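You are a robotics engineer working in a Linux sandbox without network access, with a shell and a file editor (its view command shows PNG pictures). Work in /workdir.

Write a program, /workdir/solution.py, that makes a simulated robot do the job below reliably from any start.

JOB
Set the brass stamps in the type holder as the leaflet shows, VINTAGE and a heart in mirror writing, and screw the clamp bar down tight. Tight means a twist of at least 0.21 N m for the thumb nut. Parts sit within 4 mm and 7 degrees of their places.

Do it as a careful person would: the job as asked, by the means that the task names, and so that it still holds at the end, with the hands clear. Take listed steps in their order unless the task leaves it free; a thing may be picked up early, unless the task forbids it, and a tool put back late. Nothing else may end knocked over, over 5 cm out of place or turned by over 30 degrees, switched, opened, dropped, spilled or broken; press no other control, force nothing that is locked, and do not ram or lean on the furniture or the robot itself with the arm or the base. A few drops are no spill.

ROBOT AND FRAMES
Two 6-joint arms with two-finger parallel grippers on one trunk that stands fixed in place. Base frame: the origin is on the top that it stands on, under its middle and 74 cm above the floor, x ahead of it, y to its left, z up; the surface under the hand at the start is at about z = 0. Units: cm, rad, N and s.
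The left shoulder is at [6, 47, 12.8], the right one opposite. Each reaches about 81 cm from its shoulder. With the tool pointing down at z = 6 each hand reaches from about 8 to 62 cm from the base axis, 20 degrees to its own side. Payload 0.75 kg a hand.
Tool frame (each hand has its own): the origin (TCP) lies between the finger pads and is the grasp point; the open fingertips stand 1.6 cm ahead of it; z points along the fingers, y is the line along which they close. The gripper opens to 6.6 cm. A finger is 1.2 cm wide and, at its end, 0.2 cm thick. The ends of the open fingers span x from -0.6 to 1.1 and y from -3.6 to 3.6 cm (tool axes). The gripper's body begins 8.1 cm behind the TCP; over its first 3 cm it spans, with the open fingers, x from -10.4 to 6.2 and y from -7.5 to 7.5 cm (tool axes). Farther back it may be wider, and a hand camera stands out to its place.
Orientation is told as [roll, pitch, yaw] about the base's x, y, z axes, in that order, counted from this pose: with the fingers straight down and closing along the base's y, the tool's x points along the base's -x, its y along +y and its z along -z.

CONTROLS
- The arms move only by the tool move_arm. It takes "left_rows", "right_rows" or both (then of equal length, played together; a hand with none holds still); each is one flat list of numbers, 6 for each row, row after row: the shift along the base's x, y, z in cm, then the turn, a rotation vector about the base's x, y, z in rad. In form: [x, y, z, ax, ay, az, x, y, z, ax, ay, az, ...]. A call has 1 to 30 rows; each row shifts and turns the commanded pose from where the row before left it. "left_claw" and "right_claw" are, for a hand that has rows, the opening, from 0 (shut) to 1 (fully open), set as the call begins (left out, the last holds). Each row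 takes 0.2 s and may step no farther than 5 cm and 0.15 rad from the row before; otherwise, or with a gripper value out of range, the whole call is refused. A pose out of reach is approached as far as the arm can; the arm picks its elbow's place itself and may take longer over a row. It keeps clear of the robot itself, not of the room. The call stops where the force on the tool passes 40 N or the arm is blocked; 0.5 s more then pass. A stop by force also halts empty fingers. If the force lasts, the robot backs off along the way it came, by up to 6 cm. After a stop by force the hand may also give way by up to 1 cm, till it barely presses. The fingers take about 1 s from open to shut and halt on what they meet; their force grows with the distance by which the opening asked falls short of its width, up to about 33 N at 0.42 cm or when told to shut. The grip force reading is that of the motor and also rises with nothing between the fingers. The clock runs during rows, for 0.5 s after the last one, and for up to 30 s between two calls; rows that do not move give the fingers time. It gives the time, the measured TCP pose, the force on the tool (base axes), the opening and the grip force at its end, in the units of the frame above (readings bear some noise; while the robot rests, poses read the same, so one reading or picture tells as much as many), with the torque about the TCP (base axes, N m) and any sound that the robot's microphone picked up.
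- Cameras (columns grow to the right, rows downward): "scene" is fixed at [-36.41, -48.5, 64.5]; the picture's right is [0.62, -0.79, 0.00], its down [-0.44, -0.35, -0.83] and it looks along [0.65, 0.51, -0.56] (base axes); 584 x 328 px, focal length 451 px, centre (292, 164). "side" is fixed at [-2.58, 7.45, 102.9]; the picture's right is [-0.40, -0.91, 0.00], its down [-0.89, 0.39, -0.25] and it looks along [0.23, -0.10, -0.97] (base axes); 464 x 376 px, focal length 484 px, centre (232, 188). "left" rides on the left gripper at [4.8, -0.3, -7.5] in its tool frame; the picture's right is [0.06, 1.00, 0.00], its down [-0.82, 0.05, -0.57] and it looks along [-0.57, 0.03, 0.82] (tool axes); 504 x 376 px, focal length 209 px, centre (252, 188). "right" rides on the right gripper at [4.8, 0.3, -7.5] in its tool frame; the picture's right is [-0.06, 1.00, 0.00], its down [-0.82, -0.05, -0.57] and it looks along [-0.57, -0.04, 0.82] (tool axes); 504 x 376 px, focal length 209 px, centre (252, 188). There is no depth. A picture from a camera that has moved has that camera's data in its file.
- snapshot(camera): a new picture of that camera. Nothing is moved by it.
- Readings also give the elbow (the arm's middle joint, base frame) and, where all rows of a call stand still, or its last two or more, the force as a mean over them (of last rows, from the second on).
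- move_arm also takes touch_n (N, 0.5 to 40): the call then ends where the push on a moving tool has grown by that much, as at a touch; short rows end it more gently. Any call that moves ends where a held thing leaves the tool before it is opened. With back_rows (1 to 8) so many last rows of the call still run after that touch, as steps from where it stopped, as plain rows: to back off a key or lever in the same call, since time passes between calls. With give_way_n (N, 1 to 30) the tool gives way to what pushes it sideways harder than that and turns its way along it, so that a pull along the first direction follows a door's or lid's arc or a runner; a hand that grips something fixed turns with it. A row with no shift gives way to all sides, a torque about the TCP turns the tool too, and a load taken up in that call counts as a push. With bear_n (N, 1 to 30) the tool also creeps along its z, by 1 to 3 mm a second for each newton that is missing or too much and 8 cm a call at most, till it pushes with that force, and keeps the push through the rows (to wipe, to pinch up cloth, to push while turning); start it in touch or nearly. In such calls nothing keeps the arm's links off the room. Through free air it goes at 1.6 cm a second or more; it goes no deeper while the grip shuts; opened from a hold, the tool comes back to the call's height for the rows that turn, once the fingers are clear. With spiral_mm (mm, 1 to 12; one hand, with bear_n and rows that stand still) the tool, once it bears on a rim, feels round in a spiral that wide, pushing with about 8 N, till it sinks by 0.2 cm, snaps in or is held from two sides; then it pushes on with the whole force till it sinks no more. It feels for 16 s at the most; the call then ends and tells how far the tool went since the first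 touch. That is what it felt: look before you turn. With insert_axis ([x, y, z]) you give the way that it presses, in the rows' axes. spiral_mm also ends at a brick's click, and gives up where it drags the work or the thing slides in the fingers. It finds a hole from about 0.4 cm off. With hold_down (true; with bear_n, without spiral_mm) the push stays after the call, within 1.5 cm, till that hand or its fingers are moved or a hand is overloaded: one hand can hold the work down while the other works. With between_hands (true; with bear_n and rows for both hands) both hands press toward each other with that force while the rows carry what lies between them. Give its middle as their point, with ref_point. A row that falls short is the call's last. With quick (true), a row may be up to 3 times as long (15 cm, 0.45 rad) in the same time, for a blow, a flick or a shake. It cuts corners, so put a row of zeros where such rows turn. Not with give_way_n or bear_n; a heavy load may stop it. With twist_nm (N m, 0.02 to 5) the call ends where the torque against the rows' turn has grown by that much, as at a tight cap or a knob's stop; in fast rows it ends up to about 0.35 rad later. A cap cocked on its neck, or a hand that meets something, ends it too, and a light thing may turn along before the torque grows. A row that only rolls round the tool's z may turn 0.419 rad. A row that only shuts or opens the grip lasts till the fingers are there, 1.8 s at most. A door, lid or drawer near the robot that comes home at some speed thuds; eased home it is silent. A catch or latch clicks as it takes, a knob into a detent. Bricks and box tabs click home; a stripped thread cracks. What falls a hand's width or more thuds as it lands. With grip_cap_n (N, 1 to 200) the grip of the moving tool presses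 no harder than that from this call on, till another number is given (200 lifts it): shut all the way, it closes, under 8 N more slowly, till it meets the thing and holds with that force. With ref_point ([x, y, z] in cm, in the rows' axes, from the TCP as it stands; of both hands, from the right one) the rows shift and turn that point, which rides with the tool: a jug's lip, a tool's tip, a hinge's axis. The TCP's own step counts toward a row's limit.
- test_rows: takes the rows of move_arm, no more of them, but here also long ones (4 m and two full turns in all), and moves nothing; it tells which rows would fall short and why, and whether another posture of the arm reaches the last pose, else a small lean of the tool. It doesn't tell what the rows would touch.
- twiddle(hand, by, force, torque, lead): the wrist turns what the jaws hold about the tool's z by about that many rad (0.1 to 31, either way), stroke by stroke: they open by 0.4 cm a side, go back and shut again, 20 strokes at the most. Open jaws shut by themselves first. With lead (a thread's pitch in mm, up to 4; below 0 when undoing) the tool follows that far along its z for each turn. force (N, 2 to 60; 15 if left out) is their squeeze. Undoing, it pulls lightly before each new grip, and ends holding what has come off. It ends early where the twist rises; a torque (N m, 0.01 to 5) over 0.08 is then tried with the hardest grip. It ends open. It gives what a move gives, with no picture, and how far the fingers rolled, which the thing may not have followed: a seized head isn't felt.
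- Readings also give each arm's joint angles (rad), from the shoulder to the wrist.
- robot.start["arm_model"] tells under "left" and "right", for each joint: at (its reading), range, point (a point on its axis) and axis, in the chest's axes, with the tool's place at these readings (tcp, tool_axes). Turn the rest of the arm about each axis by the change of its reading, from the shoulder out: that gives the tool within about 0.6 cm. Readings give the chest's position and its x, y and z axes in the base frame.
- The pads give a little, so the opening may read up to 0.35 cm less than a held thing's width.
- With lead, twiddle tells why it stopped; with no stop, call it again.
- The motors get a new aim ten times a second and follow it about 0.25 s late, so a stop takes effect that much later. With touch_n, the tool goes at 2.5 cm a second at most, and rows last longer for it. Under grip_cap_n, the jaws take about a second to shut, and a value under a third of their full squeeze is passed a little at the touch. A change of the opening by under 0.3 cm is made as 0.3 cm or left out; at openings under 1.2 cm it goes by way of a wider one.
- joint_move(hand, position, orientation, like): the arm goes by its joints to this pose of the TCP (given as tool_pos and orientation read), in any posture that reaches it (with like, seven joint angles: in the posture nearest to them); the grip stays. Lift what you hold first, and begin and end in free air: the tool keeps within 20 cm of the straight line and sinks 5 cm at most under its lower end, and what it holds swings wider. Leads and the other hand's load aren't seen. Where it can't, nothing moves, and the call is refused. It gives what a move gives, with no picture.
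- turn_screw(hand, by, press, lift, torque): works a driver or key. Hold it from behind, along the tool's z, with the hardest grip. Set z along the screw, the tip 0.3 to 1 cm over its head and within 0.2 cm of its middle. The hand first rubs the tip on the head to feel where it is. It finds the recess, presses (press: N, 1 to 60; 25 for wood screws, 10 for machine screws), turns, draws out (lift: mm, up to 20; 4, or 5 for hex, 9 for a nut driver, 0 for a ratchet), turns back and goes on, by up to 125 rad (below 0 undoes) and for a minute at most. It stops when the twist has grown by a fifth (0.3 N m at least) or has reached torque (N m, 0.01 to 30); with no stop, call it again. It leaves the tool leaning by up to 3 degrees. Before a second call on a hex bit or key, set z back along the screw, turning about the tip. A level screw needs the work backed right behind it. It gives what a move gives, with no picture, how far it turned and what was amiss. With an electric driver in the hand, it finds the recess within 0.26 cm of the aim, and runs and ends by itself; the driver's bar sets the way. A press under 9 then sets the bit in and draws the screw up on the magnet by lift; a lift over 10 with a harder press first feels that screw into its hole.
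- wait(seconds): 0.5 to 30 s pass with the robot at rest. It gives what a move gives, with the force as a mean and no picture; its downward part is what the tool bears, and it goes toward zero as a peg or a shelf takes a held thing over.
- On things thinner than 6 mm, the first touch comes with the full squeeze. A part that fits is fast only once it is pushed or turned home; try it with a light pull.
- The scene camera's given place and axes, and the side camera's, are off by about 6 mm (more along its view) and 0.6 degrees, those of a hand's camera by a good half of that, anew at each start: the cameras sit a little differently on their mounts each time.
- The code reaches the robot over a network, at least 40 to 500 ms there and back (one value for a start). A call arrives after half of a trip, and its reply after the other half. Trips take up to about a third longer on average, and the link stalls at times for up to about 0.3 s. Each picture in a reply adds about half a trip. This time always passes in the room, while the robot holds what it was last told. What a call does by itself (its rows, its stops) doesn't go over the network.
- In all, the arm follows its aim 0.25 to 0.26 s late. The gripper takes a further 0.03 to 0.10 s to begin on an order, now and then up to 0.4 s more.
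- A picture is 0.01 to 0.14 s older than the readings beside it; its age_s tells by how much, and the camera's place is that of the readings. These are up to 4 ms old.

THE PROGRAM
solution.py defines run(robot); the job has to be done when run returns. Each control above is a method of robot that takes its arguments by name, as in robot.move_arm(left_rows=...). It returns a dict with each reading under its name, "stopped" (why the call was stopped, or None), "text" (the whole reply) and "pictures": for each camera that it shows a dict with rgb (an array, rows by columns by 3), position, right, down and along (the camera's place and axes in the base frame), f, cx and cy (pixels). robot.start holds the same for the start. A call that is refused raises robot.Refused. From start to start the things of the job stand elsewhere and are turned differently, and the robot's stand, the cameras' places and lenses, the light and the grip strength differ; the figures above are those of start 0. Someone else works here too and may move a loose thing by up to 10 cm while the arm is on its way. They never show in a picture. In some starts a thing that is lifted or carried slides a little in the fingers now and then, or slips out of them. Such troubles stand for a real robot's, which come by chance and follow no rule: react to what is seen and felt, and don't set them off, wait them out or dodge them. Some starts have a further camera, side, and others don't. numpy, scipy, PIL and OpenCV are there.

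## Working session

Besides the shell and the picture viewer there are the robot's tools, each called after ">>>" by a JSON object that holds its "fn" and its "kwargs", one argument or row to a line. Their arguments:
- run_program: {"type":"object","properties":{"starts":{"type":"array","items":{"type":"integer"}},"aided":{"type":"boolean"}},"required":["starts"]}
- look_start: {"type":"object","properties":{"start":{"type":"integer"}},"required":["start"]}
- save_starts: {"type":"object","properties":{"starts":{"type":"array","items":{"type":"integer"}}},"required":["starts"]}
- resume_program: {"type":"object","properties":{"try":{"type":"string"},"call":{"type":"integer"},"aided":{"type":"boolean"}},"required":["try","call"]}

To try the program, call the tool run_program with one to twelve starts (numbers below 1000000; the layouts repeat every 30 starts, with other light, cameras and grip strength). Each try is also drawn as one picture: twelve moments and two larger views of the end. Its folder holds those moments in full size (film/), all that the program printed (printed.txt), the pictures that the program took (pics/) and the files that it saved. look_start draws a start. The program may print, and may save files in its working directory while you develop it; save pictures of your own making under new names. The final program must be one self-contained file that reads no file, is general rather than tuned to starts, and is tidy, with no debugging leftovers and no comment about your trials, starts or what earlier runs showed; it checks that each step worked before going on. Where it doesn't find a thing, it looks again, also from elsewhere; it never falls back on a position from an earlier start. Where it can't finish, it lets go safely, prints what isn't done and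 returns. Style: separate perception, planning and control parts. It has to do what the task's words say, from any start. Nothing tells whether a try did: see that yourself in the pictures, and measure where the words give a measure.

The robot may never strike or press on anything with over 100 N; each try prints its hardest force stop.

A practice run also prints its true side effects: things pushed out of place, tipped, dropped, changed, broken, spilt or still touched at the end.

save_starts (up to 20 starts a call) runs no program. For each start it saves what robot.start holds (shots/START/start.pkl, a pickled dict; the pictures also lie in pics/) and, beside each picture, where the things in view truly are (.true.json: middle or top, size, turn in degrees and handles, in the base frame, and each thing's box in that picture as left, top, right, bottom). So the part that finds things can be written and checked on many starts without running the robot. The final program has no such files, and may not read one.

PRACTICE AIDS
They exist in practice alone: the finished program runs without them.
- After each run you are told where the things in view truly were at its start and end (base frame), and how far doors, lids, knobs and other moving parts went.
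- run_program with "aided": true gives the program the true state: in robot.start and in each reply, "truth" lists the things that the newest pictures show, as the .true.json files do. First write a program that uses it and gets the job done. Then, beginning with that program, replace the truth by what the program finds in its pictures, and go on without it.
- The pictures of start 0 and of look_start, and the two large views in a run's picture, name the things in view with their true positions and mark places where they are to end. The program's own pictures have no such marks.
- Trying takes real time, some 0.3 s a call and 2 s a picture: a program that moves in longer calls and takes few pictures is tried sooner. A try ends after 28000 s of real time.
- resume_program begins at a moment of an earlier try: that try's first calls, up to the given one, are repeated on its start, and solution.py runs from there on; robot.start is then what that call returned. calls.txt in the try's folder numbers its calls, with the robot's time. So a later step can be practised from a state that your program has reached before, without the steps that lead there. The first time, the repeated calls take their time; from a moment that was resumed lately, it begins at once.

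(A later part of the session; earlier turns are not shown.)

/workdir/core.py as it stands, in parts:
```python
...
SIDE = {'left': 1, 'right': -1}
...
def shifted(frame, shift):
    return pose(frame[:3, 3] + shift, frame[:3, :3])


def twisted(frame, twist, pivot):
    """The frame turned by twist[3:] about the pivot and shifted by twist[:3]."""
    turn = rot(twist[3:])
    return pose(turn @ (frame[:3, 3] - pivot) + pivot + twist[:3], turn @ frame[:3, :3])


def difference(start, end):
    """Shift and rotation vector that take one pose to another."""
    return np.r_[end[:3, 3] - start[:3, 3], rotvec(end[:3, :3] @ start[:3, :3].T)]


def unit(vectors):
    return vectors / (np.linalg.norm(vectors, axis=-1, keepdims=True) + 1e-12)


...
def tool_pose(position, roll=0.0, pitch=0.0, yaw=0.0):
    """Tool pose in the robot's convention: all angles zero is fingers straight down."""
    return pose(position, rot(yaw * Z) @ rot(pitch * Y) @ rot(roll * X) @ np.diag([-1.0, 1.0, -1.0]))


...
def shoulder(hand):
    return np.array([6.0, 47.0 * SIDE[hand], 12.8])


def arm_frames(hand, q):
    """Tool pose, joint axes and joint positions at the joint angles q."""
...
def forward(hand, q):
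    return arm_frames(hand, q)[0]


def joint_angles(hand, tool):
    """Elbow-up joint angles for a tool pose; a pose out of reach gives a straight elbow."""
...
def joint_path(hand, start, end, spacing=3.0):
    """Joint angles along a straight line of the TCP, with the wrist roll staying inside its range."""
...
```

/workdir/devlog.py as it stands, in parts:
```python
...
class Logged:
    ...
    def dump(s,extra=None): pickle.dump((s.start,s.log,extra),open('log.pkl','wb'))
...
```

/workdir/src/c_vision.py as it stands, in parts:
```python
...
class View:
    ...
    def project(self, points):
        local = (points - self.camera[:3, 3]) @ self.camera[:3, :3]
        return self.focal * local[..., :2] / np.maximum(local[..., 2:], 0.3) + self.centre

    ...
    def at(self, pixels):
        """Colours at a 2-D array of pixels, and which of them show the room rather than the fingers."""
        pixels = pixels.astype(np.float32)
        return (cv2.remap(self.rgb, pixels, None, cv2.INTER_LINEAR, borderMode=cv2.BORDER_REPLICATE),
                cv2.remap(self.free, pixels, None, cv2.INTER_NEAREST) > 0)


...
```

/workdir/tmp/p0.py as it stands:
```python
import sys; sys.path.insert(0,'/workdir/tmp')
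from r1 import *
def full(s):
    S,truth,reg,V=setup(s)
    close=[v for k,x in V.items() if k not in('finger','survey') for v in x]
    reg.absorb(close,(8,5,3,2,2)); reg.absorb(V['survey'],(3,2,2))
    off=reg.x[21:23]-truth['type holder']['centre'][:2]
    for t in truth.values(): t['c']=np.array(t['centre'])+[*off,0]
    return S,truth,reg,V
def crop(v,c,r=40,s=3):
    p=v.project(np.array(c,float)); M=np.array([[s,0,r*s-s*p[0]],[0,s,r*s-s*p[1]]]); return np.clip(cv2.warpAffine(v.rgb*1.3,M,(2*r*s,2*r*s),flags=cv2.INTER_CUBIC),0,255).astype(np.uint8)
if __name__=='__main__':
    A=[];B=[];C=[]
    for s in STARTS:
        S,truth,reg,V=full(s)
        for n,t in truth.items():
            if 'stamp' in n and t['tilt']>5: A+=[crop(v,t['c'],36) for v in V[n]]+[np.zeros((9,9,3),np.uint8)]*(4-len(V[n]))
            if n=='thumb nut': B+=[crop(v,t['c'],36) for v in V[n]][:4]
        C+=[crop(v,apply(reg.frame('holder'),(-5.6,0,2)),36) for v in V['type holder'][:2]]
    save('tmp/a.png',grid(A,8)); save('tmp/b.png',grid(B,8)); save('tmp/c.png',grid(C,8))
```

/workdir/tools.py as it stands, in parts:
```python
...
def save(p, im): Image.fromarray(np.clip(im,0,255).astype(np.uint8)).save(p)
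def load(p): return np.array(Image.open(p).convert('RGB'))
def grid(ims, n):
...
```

```bash
cd /workdir && cat > tmp/m9.py <<'E'
import sys; sys.path.insert(0,'/workdir')
from core import *; from devlog import *
from scipy.linalg import block_diag
from scipy.optimize import minimize
np.set_printoptions(precision=1,suppress=True,linewidth=220,formatter={'float':lambda x:f'{x:6.1f}'})
D=[]
for s in (0,1,2,4,5,8,9,11,12,15,20,23):
  S,L,_=pickle.load(open(f'runs/005_start{s}/log.pkl','rb'))
  for h in SIDE:
    C=tool_pose(S[h+'_tool_pos']); ql=joint_angles(h,tool_pose(S[h+'_tool_pos'],*S[h+'_orientation'])); seq=[]
    for name,kw,e,note in L:
        if name!='move_arm' or h+'_rows' not in kw: continue
        if 'reach' in e['text'] or e['stopped']: print('odd',s,h); break
        R=np.array(kw[h+'_rows']).reshape(-1,6); qs=[joint_angles(h,C)]
        for r in R: C=twisted(C,r,C[:3,3]); qs.append(joint_angles(h,C))
        qs=np.unwrap(np.array(qs),axis=0)
        q=joint_angles(h,tool_pose(e[h+'_tool_pos'],*e[h+'_orientation']))
        # direction: play operator with generous band
        band=np.array([6,12,11,5,5,6])*1e-3; p=qs[0].copy(); side=np.zeros(6)
        for c in qs: p=np.clip(p,c-band,c+band)
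        side=np.where(np.abs(qs[-1]-p)>band*0.99,np.sign(qs[-1]-p),0)
        short=np.abs(q-ql).max()<0.06
        if short: side=np.where(np.abs(q-ql)>0.003,np.sign(q-ql),0)
        tool,axes,joints=arm_frames(h,q); J=np.vstack([np.cross(axes,tool[:3,3]-joints).T,axes.T])
        seq.append((q,np.abs(q-ql),side,joint_angles(h,C)-q,J,tool[:3,:3],short)); ql=q
    D.append(seq)
pickle.dump(D,open('tmp/lag.pkl','wb'))
for seq in D[:24]:
    A=[];b=[]
    for q,d,side,lag,J,R,short in seq:
        H=np.hstack([np.eye(6),np.diag(side),np.linalg.solve(J,block_diag(np.eye(3),R))]); m=side!=0; A+=list(H[m]); b+=list(lag[m])
    A=np.array(A);b=np.array(b); x=np.linalg.lstsq(np.vstack([A,np.diag([.05]*12+[.002]*3+[.05]*3)]),np.r_[b,np.zeros(18)],rcond=None)[0]; r=b-A@x
    print(x[:6]*1e3,x[6:12]*1e3,x[12:15]*10,x[15:]*1e3,np.array([r[A[:,j]==1].std() for j in range(6)])*1e3)
E
python tmp/m9.py
```

```text
[  -3.0  -13.0   -6.3   -0.7   -3.0   -4.0] [   5.0    8.5    6.9    2.4    2.1    6.9] [   1.8   -0.4   -8.8] [  -0.5   -2.4   -4.0] [   2.8    5.0    3.8    3.0    4.3    5.0]
[  -0.4  -12.0  -10.1   -1.2    0.2    2.1] [   6.1    8.9    8.2    2.1    1.5    5.0] [  -0.6   -1.6   -8.4] [   1.2    0.9    2.1] [   4.6    6.8    5.9    3.1    3.7    5.3]
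[  -3.6  -15.3   -4.7    0.3   -3.0   -6.2] [   4.7    9.0    8.6    2.2    1.8    5.3] [   2.2   -0.5  -10.4] [  -1.5    0.1   -6.2] [   3.4    7.0    4.5    3.1    3.2    4.8]
[  -1.6   -9.6   -8.4    0.8   -2.9    2.1] [   5.0    7.2    9.7    2.5    1.6    6.8] [  -1.2   -1.4   -6.0] [  -1.6   -0.6    2.1] [   3.9    6.4    4.3    3.3    4.3    5.2]
[  -2.7  -12.8   -7.2   -0.2   -2.9   -3.7] [   5.6    7.9    8.4    2.2    1.4    6.5] [   0.1    1.3   -8.1] [  -1.9   -0.2   -3.7] [   3.1    5.9    4.7    3.5    3.8    4.5]
[   0.6  -14.9  -11.9   -0.4    4.0    3.7] [   5.7    8.6    8.7    2.6    1.8    5.8] [   0.9    0.8   -8.7] [   3.0    0.1    3.7] [   2.4    6.4    4.8    3.0    3.4    4.0]
[  -5.9  -17.9   -4.4    0.9   -0.5   -6.2] [   6.0    8.4    8.7    2.0    2.3    5.6] [   2.5   -1.2  -10.0] [  -1.7   -1.2   -6.2] [   3.8    4.9    4.3    2.8    3.9    4.6]
[  -1.6  -12.6  -12.0   -0.7   -0.8    2.7] [   6.3    8.7    8.4    2.9    2.3    5.6] [  -0.0   -0.5  -10.3] [   1.9   -2.7    2.7] [   3.3    8.8    5.0    3.1    5.7    4.6]
[  -6.4  -14.4   -9.7    0.9    0.5   -7.5] [   5.7    9.1    9.2    2.6    1.7    6.2] [   0.3   -0.2  -10.8] [  -0.8   -0.8   -7.5] [   6.1    7.0    4.2    3.3    4.3    7.1]
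[   0.1  -11.5   -4.5   -0.6   -7.2    2.8] [   4.8    9.5    9.1    2.6    1.5    7.5] [  -0.3   -0.4   -3.9] [   0.8   -3.4    2.8] [   2.4    7.2    3.2    3.4    3.0    4.6]
[  -1.4  -12.3    0.9   -1.6  -10.5   -5.0] [   4.3    8.3    7.7    2.2    2.5    7.0] [   2.0    0.3   -7.5] [  -4.1   -1.8   -5.0] [   3.4    6.8    5.2    3.2    4.4    4.1]
[  -1.9  -11.0  -14.1   -1.2    2.6    3.0] [   6.3    9.6    8.8    2.0    1.5    6.6] [  -1.6   -1.4   -8.2] [  -0.8   -0.0    3.0] [   3.7    8.2    4.9    3.0    4.3    4.7]
[   2.1  -12.5  -11.4   -0.8   -0.1   -0.2] [   4.3    9.7    6.9    2.7    0.8    5.8] [  -1.1    1.7   -7.2] [  -3.3   -0.7   -0.2] [   2.3    8.3    5.4    3.6    4.2    4.6]
[   7.2  -15.6  -11.8   -0.6    5.5    8.6] [   4.9    8.5    9.0    2.4    2.1    6.4] [   1.2   -0.2  -11.0] [  -0.1    0.1    8.6] [   3.8    6.2    4.9    3.4    3.5    4.8]
[   0.5  -13.3   -7.0   -0.0   -1.7   -1.8] [   4.6    8.3    7.4    3.0    2.0    6.2] [  -1.4   -0.0   -7.9] [  -0.9    2.8   -1.8] [   3.0    6.3    5.0    3.4    4.5    3.9]
[   0.7  -13.5   -2.8    0.1   -6.3    4.6] [   4.4    9.3    8.7    2.0    2.2    6.6] [   0.1    0.6   -9.3] [   1.5   -0.4    4.6] [   3.2    7.5    4.6    2.7    4.0    3.9]
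[  -3.5  -14.3   -8.8   -1.3    1.2   -4.1] [   5.2    8.5    8.1    1.8    1.6    5.7] [   2.3   -0.3   -9.8] [  -0.3   -3.6   -4.1] [   4.5    6.1    4.1    2.8    3.5    5.2]
[   2.8  -15.1  -16.9   -0.7   10.9    5.0] [   4.4    8.3    8.1    2.4    1.4    6.3] [   0.7    0.4  -12.6] [   2.8   -0.9    5.0] [   3.1    8.0    3.8    3.1    5.8    5.0]
[   0.9  -12.4   -7.4   -0.8   -2.9   -1.1] [   4.7    7.5    8.0    3.0    1.4    6.2] [   0.7   -0.3   -7.6] [  -1.0    0.1   -1.1] [   2.8    6.6    5.5    2.6    5.7    4.0]
[   3.2  -14.9  -12.3    2.1    5.7    5.1] [   4.9    7.2    8.2    2.8    1.5    4.5] [   1.3    0.6  -12.9] [   0.9    0.1    5.1] [   3.7    6.0    6.2    3.0    3.4    4.9]
[  -6.2  -19.4    2.6    0.1   -7.3   -7.8] [   5.8    9.1    8.6    2.2    3.3    5.8] [   3.9   -1.6   -9.7] [  -4.1   -0.6   -7.8] [   3.3    5.8    5.9    3.6    3.5    3.9]
[  -0.3   -3.9   -7.4    0.1  -11.4   -0.4] [   4.1    9.6    9.7    1.4    2.4    6.4] [  -1.8   -2.4   -4.0] [  -1.8   -1.6   -0.4] [   4.4    8.1    7.7    3.7    5.6    6.4]
[   0.0  -11.9   -6.3    0.6   -6.0   -4.0] [   6.8    8.9    8.3    1.8    1.3    7.4] [   1.4   -0.7   -9.1] [  -2.4   -0.9   -4.0] [   3.1    7.7    3.7    2.8    5.0    3.8]
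[   3.5  -15.6  -14.0    0.3    7.8    4.7] [   5.7    8.3    8.1    2.7    1.9    5.4] [   0.7    1.1   -9.3] [   0.8   -0.5    4.7] [   3.9    8.6    3.8    3.2    3.3    5.2]
```

```bash
cd /workdir && cat > tmp/m10.py <<'E'
import sys; sys.path.insert(0,'/workdir')
from core import *; from devlog import *
from scipy.linalg import block_diag
np.set_printoptions(precision=1,suppress=True,linewidth=220,formatter={'float':lambda x:f'{x:6.1f}'})
D=pickle.load(open('tmp/lag.pkl','rb'))
def design(q,side,J,R,mode):
    H=[np.eye(6),np.diag(side),np.linalg.solve(J,block_diag(np.eye(3),R))]
    if mode>0: H+=[np.diag(J[2]/40)]
    if mode>1: H+=[np.diag(side*np.abs(J[2])/40)]
    return np.hstack(H)
for mode in (0,1,2):
  X_=[];RS=[]
  for seq in D:
    A=[];b=[]
    for q,d,side,lag,J,R,short in seq:
        H=design(q,side,J,R,mode); m=side!=0; A+=list(H[m]); b+=list(lag[m])
    A=np.array(A);b=np.array(b); n=A.shape[1]; x=np.linalg.lstsq(np.vstack([A,np.diag([.5]*6+[.05]*6+[.002]*3+[.2]*3+[.05]*(n-18))]),np.r_[b,np.zeros(n)],rcond=None)[0]; r=b-A@x
    X_.append(x); RS.append([r[A[:,j]==1].std() for j in range(6)])
  print(mode,'mean',np.mean(X_,0).reshape(-1,6)*1e3,'\nsd',np.std(X_,0).reshape(-1,6)*1e3,'\nres',np.mean(RS,0)*1e3)
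E
python tmp/m10.py
```

```text
0 mean [[  -0.7  -13.1   -7.8   -0.2   -1.6   -0.1]
 [   5.2    8.6    8.4    2.4    1.8    6.2]
 [  56.8  -26.1 -867.5   -0.6   -0.8   -0.5]] 
sd [[   3.1    2.8    4.2    0.8    5.0    1.2]
 [   0.7    0.7    0.7    0.4    0.5    0.7]
 [ 140.9   98.5  207.2    1.9    1.3    7.8]] 
res [   3.5    6.9    4.8    3.2    4.2    4.7]
1 mean [[  -0.5    8.3   -2.9   -0.1   -3.4   -0.1]
 [   5.1    9.2    8.3    2.2    1.8    6.1]
 [   4.1  -35.0 -819.9   -0.3   -0.8   -0.4]
 [  -0.0   23.8    5.4   23.2    9.7    0.0]] 
sd [[   2.7    6.3    3.8    0.9    4.2    1.0]
 [   0.8    0.7    0.8    0.4    0.6    0.7]
 [ 142.9  104.6  201.6    1.9    1.3    6.4]
 [   0.0    4.7    7.0    9.4   17.4    0.0]] 
res [   3.4    4.5    4.6    2.7    4.1    4.7]
2 mean [[  -0.5    5.4   -2.7   -0.1   -2.2   -0.1]
 [   5.1   -1.7    7.4    1.9    1.7    6.1]
 [   5.5  -34.2 -854.7   -0.3   -0.8   -0.4]
 [  -0.0   21.2    7.0   24.2    1.9   -0.0]
 [   0.0   12.4    1.3   13.9    8.6    0.0]] 
sd [[   2.8    6.3    3.8    0.9    4.2    1.0]
 [   0.8    2.1    5.8    0.5    0.8    0.7]
 [ 144.5  102.3  205.8    1.8    1.3    6.5]
 [   0.0    4.3    6.9    9.7   19.2    0.0]
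 [   0.0    2.3    8.4    7.5   24.3    0.0]] 
res [   3.4    3.5    4.6    2.5    4.1    4.7]
```

```bash
cd /workdir && cat > tmp/m11.py <<'E'
import sys; sys.path.insert(0,'/workdir')
from core import *; from devlog import *
from scipy.optimize import minimize
np.set_printoptions(precision=2,suppress=True,linewidth=220)
D=pickle.load(open('tmp/lag.pkl','rb'))
SAG=np.array([0,22,6,20,8,0])*1e-3/40; BAND=np.array([5.1,1,7.6,2,1.8,6.1])*1e-3; LB=np.array([0,9.5,1,12,8,0])*1e-3/40
def run(p,verbose=False):
    qo,qb,r,q0=np.exp(p)*1e-3; E=[[],[]]; P_=[[],[]]; nll=0
    for seq in D:
        x=np.zeros((6,2)); x[:,0]=[0,.007,-.003,0,-.003,0]; P=np.tile(np.diag([.006,.0015])**2,(6,1,1))
        for q,d,side,lag,J,R,short in seq:
            lag=lag+np.linalg.solve(J,[0,0,.85,0,0,0])
            far=min(1,np.linalg.norm(d[:3])/0.4+np.linalg.norm(d[3:])/3)
            P=P+np.diag([qo**2*far+q0**2,qb**2*far])
            h=np.c_[np.ones(6),side]; e=(lag-SAG*J[2]-side*(BAND+LB*np.abs(J[2]))-(h*x).sum(1))*(side!=0)
            Ph=np.einsum('jab,jb->ja',P,h); S=(Ph*h).sum(1)+r*r; K=Ph/S[:,None]*(side!=0)[:,None]
            x=x+K*e[:,None]; P=P-K[:,:,None]*Ph[:,None,:]
            nll+=((e*e/S+np.log(S))*(side!=0)).sum()
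            E[int(short)].append(np.where(side!=0,e,np.nan)); P_[int(short)].append(J[:3]@e)
    if verbose:
        for k in (0,1): print('short' if k else 'long',len(E[k]),np.nanstd(E[k],0)*1e3,np.nanmean(E[k],0)*1e3,np.std(P_[k],0)*10,np.median(np.linalg.norm(P_[k],axis=1))*10)
    return nll
r=minimize(run,np.log([3,1,2,.5]),method='Nelder-Mead',options=dict(maxfev=120)); print(np.exp(r.x)); run(r.x,True)
E
python tmp/m11.py
```

```text
[1.37 1.   3.81 0.55]
long 810 [3.93 4.31 6.39 3.57 5.53 5.97] [-0.12  0.36 -0.32 -0.08 -0.07 -0.22] [1.04 0.96 1.14] 1.4706229584880033
short 696 [3.04 3.79 5.01 3.21 4.31 5.12] [ 0.   -0.12  0.25  0.09  0.03  0.34] [0.84 0.85 1.34] 1.1161619308216646
```

```bash
cd /workdir && cat > src/b_control.py <<'E'
# ----------------------------------------------------------------------------------------------
# Control
# ----------------------------------------------------------------------------------------------

FULL_OPENING = 6.6


class Trouble(Exception):
    """A step did not work out."""


class Arm:
    """Moves one arm by joint angles.

    A joint rests behind its command by a sag and by a dead band from friction. Both grow with the
    lever of the hand's weight; what is left over is learnt from where the arm comes to rest.
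    """
    SAG_PER_CM = np.array([0, 0.55, 0.15, 0.5, 0.2, 0]) / 1000
    BAND = np.array([5.1, 1.0, 7.6, 2.0, 1.8, 6.1]) / 1000
    BAND_PER_CM = np.array([0, 0.24, 0.03, 0.3, 0.2, 0]) / 1000
    LEAST_STEP = np.array([0.7, 0.8, 1.0, 2.0, 1.7, 6.0]) / 1000
    START_SAG = 0.85

    def __init__(self, robot, hand):
        self.robot, self.hand = robot, hand
        self.read(robot.start)
        self.command, self.command_known = tool_pose(forward(hand, self.q)[:3, 3] + self.START_SAG * Z), True
        self.side = np.zeros(6)
        self.learnt = np.c_[[0, 0.007, -0.003, 0, -0.003, 0], np.zeros(6)]
        self.doubt = np.tile(np.diag([0.006, 0.0015]) ** 2, (6, 1, 1))

    def read(self, reply):
        self.q = joint_angles(self.hand, tool_pose(reply[self.hand + '_tool_pos'], *reply[self.hand + '_orientation']))
        self.width = reply[self.hand + '_width']
        self.reply = reply

    def aim(self, q, side):
        """The command that brings the joints to q from these sides; side 0 leaves a joint at rest."""
        tool, axes, joints = arm_frames(self.hand, q)
        lever = np.cross(axes, tool[:3, 3] - joints)[:, 2]
        band = self.BAND + self.BAND_PER_CM * np.abs(lever) + self.learnt[:, 1]
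        return forward(self.hand, q + self.SAG_PER_CM * lever + self.learnt[:, 0] + side * band)

    def lose_command(self):
        """The robot has changed the command by itself: guess it until the next free move tells it."""
        self.command, self.command_known = self.aim(self.q, self.side), False

    def learn(self, expected, distance):
        """Kalman step for each joint that has moved."""
        self.doubt += np.diag([0.0008 + 0.003 * distance, 0.0003 + 0.001 * distance]) ** 2
        rows = np.c_[np.abs(self.side), self.side]
        spread = np.einsum('jab,jb->ja', self.doubt, rows)
        gain = spread / ((spread * rows).sum(1) + 0.003 ** 2)[:, None]
        self.learnt += gain * np.clip(expected - self.q, -0.012, 0.012)[:, None]
        self.doubt -= gain[:, :, None] * spread[:, None, :]

    def send(self, rows, opening=None, **options):
        """Play the rows. Returns why they were not played to the end, or None."""
        if opening is not None:
            options[self.hand + '_claw'] = float(np.clip(opening / FULL_OPENING, 0, 1))
        for first in range(0, len(rows), 30):
            options[self.hand + '_rows'] = [float(value) for row in rows[first:first + 30] for value in row]
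            self.read(self.robot.move_arm(**options))
            if self.reply['stopped'] or 'out of reach' in self.reply['text']:
                self.lose_command()
                return self.reply['stopped'] or 'out of reach'
        for row in rows:
            self.command = twisted(self.command, row, self.command[:3, 3])
        return None

    def follow(self, path, opening=None, pace=3.0, free=True, **options):
        """Run through a list of joint angles at pace cm a row. free: the hand will touch nothing."""
        start = at = self.q
        aims = [self.command]
        for q in path:
            moving = np.abs(q - at) > self.LEAST_STEP
            side = np.where(moving, np.sign(q - at), 0 if len(aims) == 1 else self.side)
            if len(aims) == 1:
                aims.append(self.aim(at, side))
            at, self.side = np.where(moving, q, at), side
            aims.append(self.aim(at, side))
        rows = []
        for before, after in zip(aims, aims[1:]):
            step = difference(before, after)
            count = math.ceil(max(np.linalg.norm(step[:3]) / pace, np.linalg.norm(step[3:]) / 0.14, 1))
            rows += [step / count] * count
        rows[-1:] = [rows[-1] * 0.7, rows[-1] * 0.3]
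        stopped = self.send(rows, opening, **options)
        if free and not stopped:
            if self.command_known:
                self.learn(at, min(1.0, np.linalg.norm(at - start)))
            else:
                self.command, self.command_known = self.aim(self.q, self.side), True
        return stopped

    def grip(self, opening):
        return self.send([np.zeros(6)] * 2, opening)
E
cat src/a_base.py src/b_control.py src/c_vision.py > core.py
cat > src/x_ctl.py <<'E'
def explore(robot):
    arms={h:Arm(robot,h) for h in SIDE}
    def go(h,T,tag,**kw):
        a=arms[h]; q=joint_angles(h,T); robot.note=(tag,h,q,a.q.copy()); a.follow(joint_path(h,a.q,q),**kw)
    go('left',tool_pose((26,46,20)),'park'); h='right'; a=arms[h]
    rng=np.random.default_rng(0)
    for k in range(24):
        T=tool_pose((rng.uniform(18,32),rng.uniform(-25,4),14),0,0,rng.choice([-1.5,1.5])+rng.normal()*.2)
        if abs(joint_angles(h,T)[5])>2.9: continue
        go(h,T,'long')
        for j in range(3): go(h,T,'fix%d'%j)
        T=shifted(T,-3*Z); go(h,T,'down',pace=1.5)
        for j in range(2): go(h,T,'dfix%d'%j)
        T=shifted(T,-0.5*Z); go(h,T,'down2')
        T=shifted(T,-1.0*Z); go(h,T,'down3')
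def run(robot):
    import sys; sys.path.insert(0,'/workdir')
    from devlog import Logged
    robot=Logged(robot)
    try: explore(robot)
    finally: robot.dump()
E
cat core.py src/x_ctl.py > solution.py
cat > tmp/m12.py <<'E'
import sys; sys.path.insert(0,'/workdir')
from core import *; import pickle
np.set_printoptions(precision=2,suppress=True,linewidth=220)
E={}
for f in sys.argv[1:]:
    S,L,_=pickle.load(open(f+'/log.pkl','rb'))
    for i,(name,kw,e,note) in enumerate(L):
        if name!='move_arm' or not note or (i+1<len(L) and L[i+1][3] is note): continue
        tag,h,q,q0=note; T=tool_pose(e[h+'_tool_pos'],*e[h+'_orientation']); d=difference(forward(h,q),T)
        r=unit((T[:3,3]-shoulder(h))*[1,1,0]); E.setdefault(tag,[]).append(np.r_[d[:3]@r*10,d[:3]@np.cross(Z,r)*10,d[2]*10,np.linalg.norm(d[3:])*1e3,(joint_angles(h,T)-q)*1e3])
for t,v in E.items():
    v=np.array(v); print(t,len(v),'rms rad/tan/z/rot',np.sqrt((v[:,:4]**2).mean(0)),'mean',v[:,:3].mean(0),'joints',np.sqrt((v[:,4:]**2).mean(0)),'P(xy<.7)',(np.hypot(v[:,0],v[:,1])<.7).mean().round(2))
E
```

```text
(no output)
```

>>> {"fn": "run_program", "kwargs": {
  "starts": [3,7],
  "aided": true
}}

```text
start 3: the program ran to its end; ended at 332 s after 217 calls; force stops 0; side effects: none; picture: runs/007_start3/film.png
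truly, at the start (base frame, cm): type holder middle [26.2, 6.2, 2.6], turned -96.0 degrees; letter v stamp middle [43.1, 11.5, 2.3], turned 122.0 degrees; letter i stamp middle [20.0, -13.7, 2.3], turned -3.0 degrees; letter n stamp middle [39.7, -33.9, 2.3], turned 178.0 degrees; letter t stamp middle [37.6, 12.9, 2.3], turned -12.0 degrees; letter a stamp middle [36.0, 2.1, 2.3], turned 167.0 degrees; letter g stamp middle [41.0, -28.1, 2.3], turned 109.0 degrees; letter e stamp middle [22.8, -23.5, 2.3], turned -113.0 degrees; heart stamp middle [43.5, -2.9, 2.3], turned 107.0 degrees; blue clamp bar middle [43.8, 21.7, 1.6], turned 98.0 degrees; thumb nut middle [35.4, -11.5, 1.7], turned -43.0 degrees; letter h stamp middle [41.4, 4.4, 2.3], turned -90.0 degrees; type board middle [33.0, -7.7, 0.6], turned -90.0 degrees; leaflet middle [58.9, -3.7, 13.3], turned -92.0 degrees; letter l stamp middle [41.5, -19.1, 2.3], turned -94.0 degrees
truly, at the end (base frame, cm): type holder middle [26.2, 6.2, 2.6], turned -96.0 degrees; letter v stamp middle [43.1, 11.5, 2.3], turned 122.0 degrees; letter i stamp middle [20.0, -13.7, 2.3], turned -3.0 degrees; letter n stamp middle [39.7, -33.9, 2.3], turned 178.0 degrees; letter t stamp middle [37.6, 12.9, 2.3], turned -12.0 degrees; letter a stamp middle [36.0, 2.1, 2.3], turned 167.0 degrees; letter g stamp middle [41.0, -28.1, 2.3], turned 109.0 degrees; letter e stamp middle [22.8, -23.5, 2.3], turned -113.0 degrees; heart stamp middle [43.5, -2.9, 2.3], turned 107.0 degrees; blue clamp bar middle [43.8, 21.7, 1.6], turned 98.0 degrees; thumb nut middle [35.4, -11.5, 1.7], turned -43.0 degrees; type board middle [33.0, -7.7, 0.6], turned -90.0 degrees; letter l stamp middle [41.5, -19.1, 2.3], turned -94.0 degrees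; letter h stamp middle [41.4, 4.4, 2.3], turned -90.0 degrees; leaflet middle [58.9, -3.7, 13.3], turned -92.0 degrees; leaflet middle [44.9, 79.0, 13.3], turned -90.0 degrees

start 7: the program ran to its end; ended at 339 s after 217 calls; force stops 0; side effects: none; picture: runs/007_start7/film.png
truly, at the start (base frame, cm): type holder middle [16.7, -4.5, 2.6], turned 66.0 degrees; letter v stamp middle [31.4, 2.0, 2.3], turned -90.0 degrees; letter i stamp middle [27.2, -26.6, 2.3], turned 10.0 degrees; letter n stamp middle [23.4, -32.9, 2.3], turned -22.0 degrees; letter t stamp middle [34.4, -9.8, 2.3], turned -78.0 degrees; letter a stamp middle [33.3, -30.2, 2.3], turned -71.0 degrees; letter g stamp middle [31.3, -21.0, 2.3], turned -95.0 degrees; letter e stamp middle [29.1, -32.5, 2.3], turned -23.0 degrees; heart stamp middle [35.7, -18.1, 2.3], turned -91.0 degrees; blue clamp bar middle [26.6, 18.5, 1.6], turned 9.0 degrees; thumb nut middle [19.5, 24.9, 1.7], turned 101.0 degrees; letter h stamp middle [31.9, 8.0, 2.3], turned -90.0 degrees; leaflet middle [49.4, -4.9, 13.3], turned -90.0 degrees; type board middle [23.4, -4.0, 0.6], turned -90.0 degrees; letter l stamp middle [31.8, -15.5, 2.3], turned -95.0 degrees
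truly, at the end (base frame, cm): type holder middle [16.7, -4.5, 2.6], turned 66.0 degrees; letter v stamp middle [31.4, 2.0, 2.3], turned -90.0 degrees; letter i stamp middle [27.2, -26.6, 2.3], turned 10.0 degrees; letter n stamp middle [23.4, -32.9, 2.3], turned -22.0 degrees; letter t stamp middle [34.4, -9.8, 2.3], turned -78.0 degrees; letter a stamp middle [33.3, -30.2, 2.3], turned -71.0 degrees; letter g stamp middle [31.3, -21.0, 2.3], turned -95.0 degrees; letter e stamp middle [29.1, -32.5, 2.3], turned -23.0 degrees; heart stamp middle [35.7, -18.1, 2.3], turned -91.0 degrees; blue clamp bar middle [26.6, 18.5, 1.6], turned 9.0 degrees; thumb nut middle [19.5, 24.9, 1.7], turned 101.0 degrees; type board middle [23.4, -4.0, 0.6], turned -90.0 degrees; letter l stamp middle [31.8, -15.5, 2.3], turned -95.0 degrees; letter h stamp middle [31.9, 8.0, 2.3], turned -90.0 degrees; leaflet middle [49.4, -4.9, 13.3], turned -90.0 degrees; leaflet middle [34.9, 84.0, 13.3], turned -90.0 degrees
```

```bash
cd /workdir && python tmp/m12.py runs/007_start3; python tmp/m12.py runs/007_start7
```

```text
park 1 rms rad/tan/z/rot [ 0.19  0.21  1.2  14.28] mean [0.19 0.21 1.2 ] joints [ 1.02  0.92  3.39  2.08  2.39 12.86] P(xy<.7) 1.0
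long 24 rms rad/tan/z/rot [1.67 1.12 0.98 6.  ] mean [-0.39 -0.12  0.17] joints [ 2.72  8.69 14.6   1.99  7.23  3.93] P(xy<.7) 0.08
fix0 24 rms rad/tan/z/rot [1.22 0.62 0.76 5.98] mean [-0.09  0.2  -0.03] joints [1.41 4.42 9.05 2.63 4.33 4.32] P(xy<.7) 0.33
fix1 24 rms rad/tan/z/rot [1.27 0.46 1.33 6.9 ] mean [-0.1   0.14 -0.37] joints [1.2  2.84 7.68 1.98 3.99 3.1 ] P(xy<.7) 0.42
fix2 24 rms rad/tan/z/rot [0.75 0.57 1.42 6.66] mean [-0.03  0.01 -0.27] joints [1.07 2.15 4.42 2.3  5.2  3.11] P(xy<.7) 0.46
down 24 rms rad/tan/z/rot [0.93 0.74 0.98 5.42] mean [ 0.28  0.24 -0.1 ] joints [1.45 2.99 5.84 2.53 4.34 3.42] P(xy<.7) 0.33
dfix0 24 rms rad/tan/z/rot [0.72 0.53 1.06 5.62] mean [-0.06 -0.12 -0.49] joints [1.28 1.9  3.49 2.3  3.41 3.35] P(xy<.7) 0.29
dfix1 24 rms rad/tan/z/rot [0.51 0.51 1.05 5.02] mean [-0.02 -0.08  0.06] joints [1.12 2.4  3.4  1.62 3.34 3.66] P(xy<.7) 0.46
down2 24 rms rad/tan/z/rot [0.56 0.43 1.26 5.45] mean [ 0.08  0.07 -0.28] joints [0.81 2.79 4.14 2.   3.91 4.03] P(xy<.7) 0.62
down3 24 rms rad/tan/z/rot [0.64 0.55 0.55 5.33] mean [0.43 0.07 0.12] joints [1.12 2.53 4.98 2.12 4.62 3.93] P(xy<.7) 0.46
park 1 rms rad/tan/z/rot [ 0.39  0.22  0.6  12.37] mean [-0.39 -0.22  0.6 ] joints [4.1  1.41 1.06 3.   2.59 7.74] P(xy<.7) 1.0
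long 24 rms rad/tan/z/rot [1.48 0.87 1.3  5.55] mean [-0.36  0.38  0.03] joints [ 2.2   7.33 11.76  3.26  7.32  4.31] P(xy<.7) 0.21
fix0 24 rms rad/tan/z/rot [1.   0.51 1.01 5.79] mean [ 0.07 -0.08  0.53] joints [1.61 4.48 7.66 2.78 4.76 2.84] P(xy<.7) 0.71
fix1 24 rms rad/tan/z/rot [0.92 0.59 1.23 5.68] mean [-0.13 -0.14 -0.29] joints [1.19 1.78 5.52 1.93 3.4  3.06] P(xy<.7) 0.38
fix2 24 rms rad/tan/z/rot [0.75 0.44 0.85 5.65] mean [-0.27 -0.03 -0.11] joints [1.55 2.05 3.59 1.94 3.66 3.28] P(xy<.7) 0.42
down 24 rms rad/tan/z/rot [0.84 0.69 1.75 6.29] mean [ 0.24  0.13 -0.62] joints [1.42 3.38 5.23 2.51 4.59 3.74] P(xy<.7) 0.29
dfix0 24 rms rad/tan/z/rot [0.64 0.59 1.28 5.11] mean [0.23 0.16 0.04] joints [1.38 2.57 4.86 2.67 3.97 3.  ] P(xy<.7) 0.38
dfix1 24 rms rad/tan/z/rot [0.71 0.51 1.26 5.37] mean [ 0.03  0.03 -0.22] joints [1.11 2.5  4.59 2.39 3.77 2.53] P(xy<.7) 0.33
down2 24 rms rad/tan/z/rot [0.67 0.66 0.99 5.19] mean [0.25 0.06 0.03] joints [1.25 2.23 4.38 2.35 4.36 2.44] P(xy<.7) 0.54
down3 24 rms rad/tan/z/rot [0.6  0.41 0.64 4.23] mean [ 0.32  0.14 -0.02] joints [0.96 2.53 3.72 1.8  3.89 2.7 ] P(xy<.7) 0.5
```

```bash
cd /workdir && cat > tmp/p2.py <<'E'
import sys; sys.path.insert(0,'/workdir/tmp')
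from p0 import *
A=[];B=[]
for s in (4,5,8,11,12,15,20,23):
    S,truth,reg,V=full(s)
    for n,t in truth.items():
        if 'stamp' in n and t['tilt']>5:
            print(s,n,t['c'].round(1),t['yaw'],t['tilt'],reg.x[18:21],truth['leaflet']['centre'])
            sv=sorted([v for v in V['survey'] if v.at(v.project(t['c'])[None,None])[1][0,0]],key=lambda v:np.linalg.norm(v.camera[:3,3]-t['c']))
            row=[crop(v,t['c'],30) for v in V[n]][:4]; row+=[np.zeros((9,9,3),np.uint8)]*(4-len(row)); row+=[crop(v,t['c'],22,4)  for v in sv[:4]]; row+=[np.zeros((9,9,3),np.uint8)]*(8-len(row)); A+=row
save('tmp/a.png',grid(A,8))
E
python tmp/p2.py
```

```text
4 letter i stamp [ 45.  -24.4   1.1] 81.0 90 [28.55  1.79 -1.58] [53.7, 1.9, 13.3]
5 letter n stamp [ 46.3 -30.    1.1] -93.0 90 [29.31 -2.86 -1.56] [53.5, -3.0, 13.3]
8 letter n stamp [ 35.6 -41.3   0.9] 136.0 90 [34.07 -7.98 -1.56] [58.6, -8.4, 13.3]
11 letter a stamp [ 44.  -20.6   1.1] 69.0 90 [28.03  7.07 -1.57] [53.5, 7.0, 13.3]
12 letter e stamp [ 21.6 -36.1   0.8] 169.0 90 [29.14 -3.03 -1.57] [53.5, -3.0, 13.3]
15 letter a stamp [ 29.6 -31.5   1.1] 164.0 90 [24.6   2.23 -1.57] [48.5, 2.0, 13.3]
20 letter i stamp [ 45.7 -36.8   0.6] 177.0 90 [34.01 -2.71 -1.56] [58.5, -3.0, 13.3]
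20 letter a stamp [ 33.2 -35.6   1.1] -66.0 90 [34.01 -2.71 -1.56] [58.5, -3.0, 13.3]
23 letter a stamp [ 28.  -41.8   1.1] 12.0 90 [29.33 -8.14 -1.57] [54.2, -9.6, 13.3]
```

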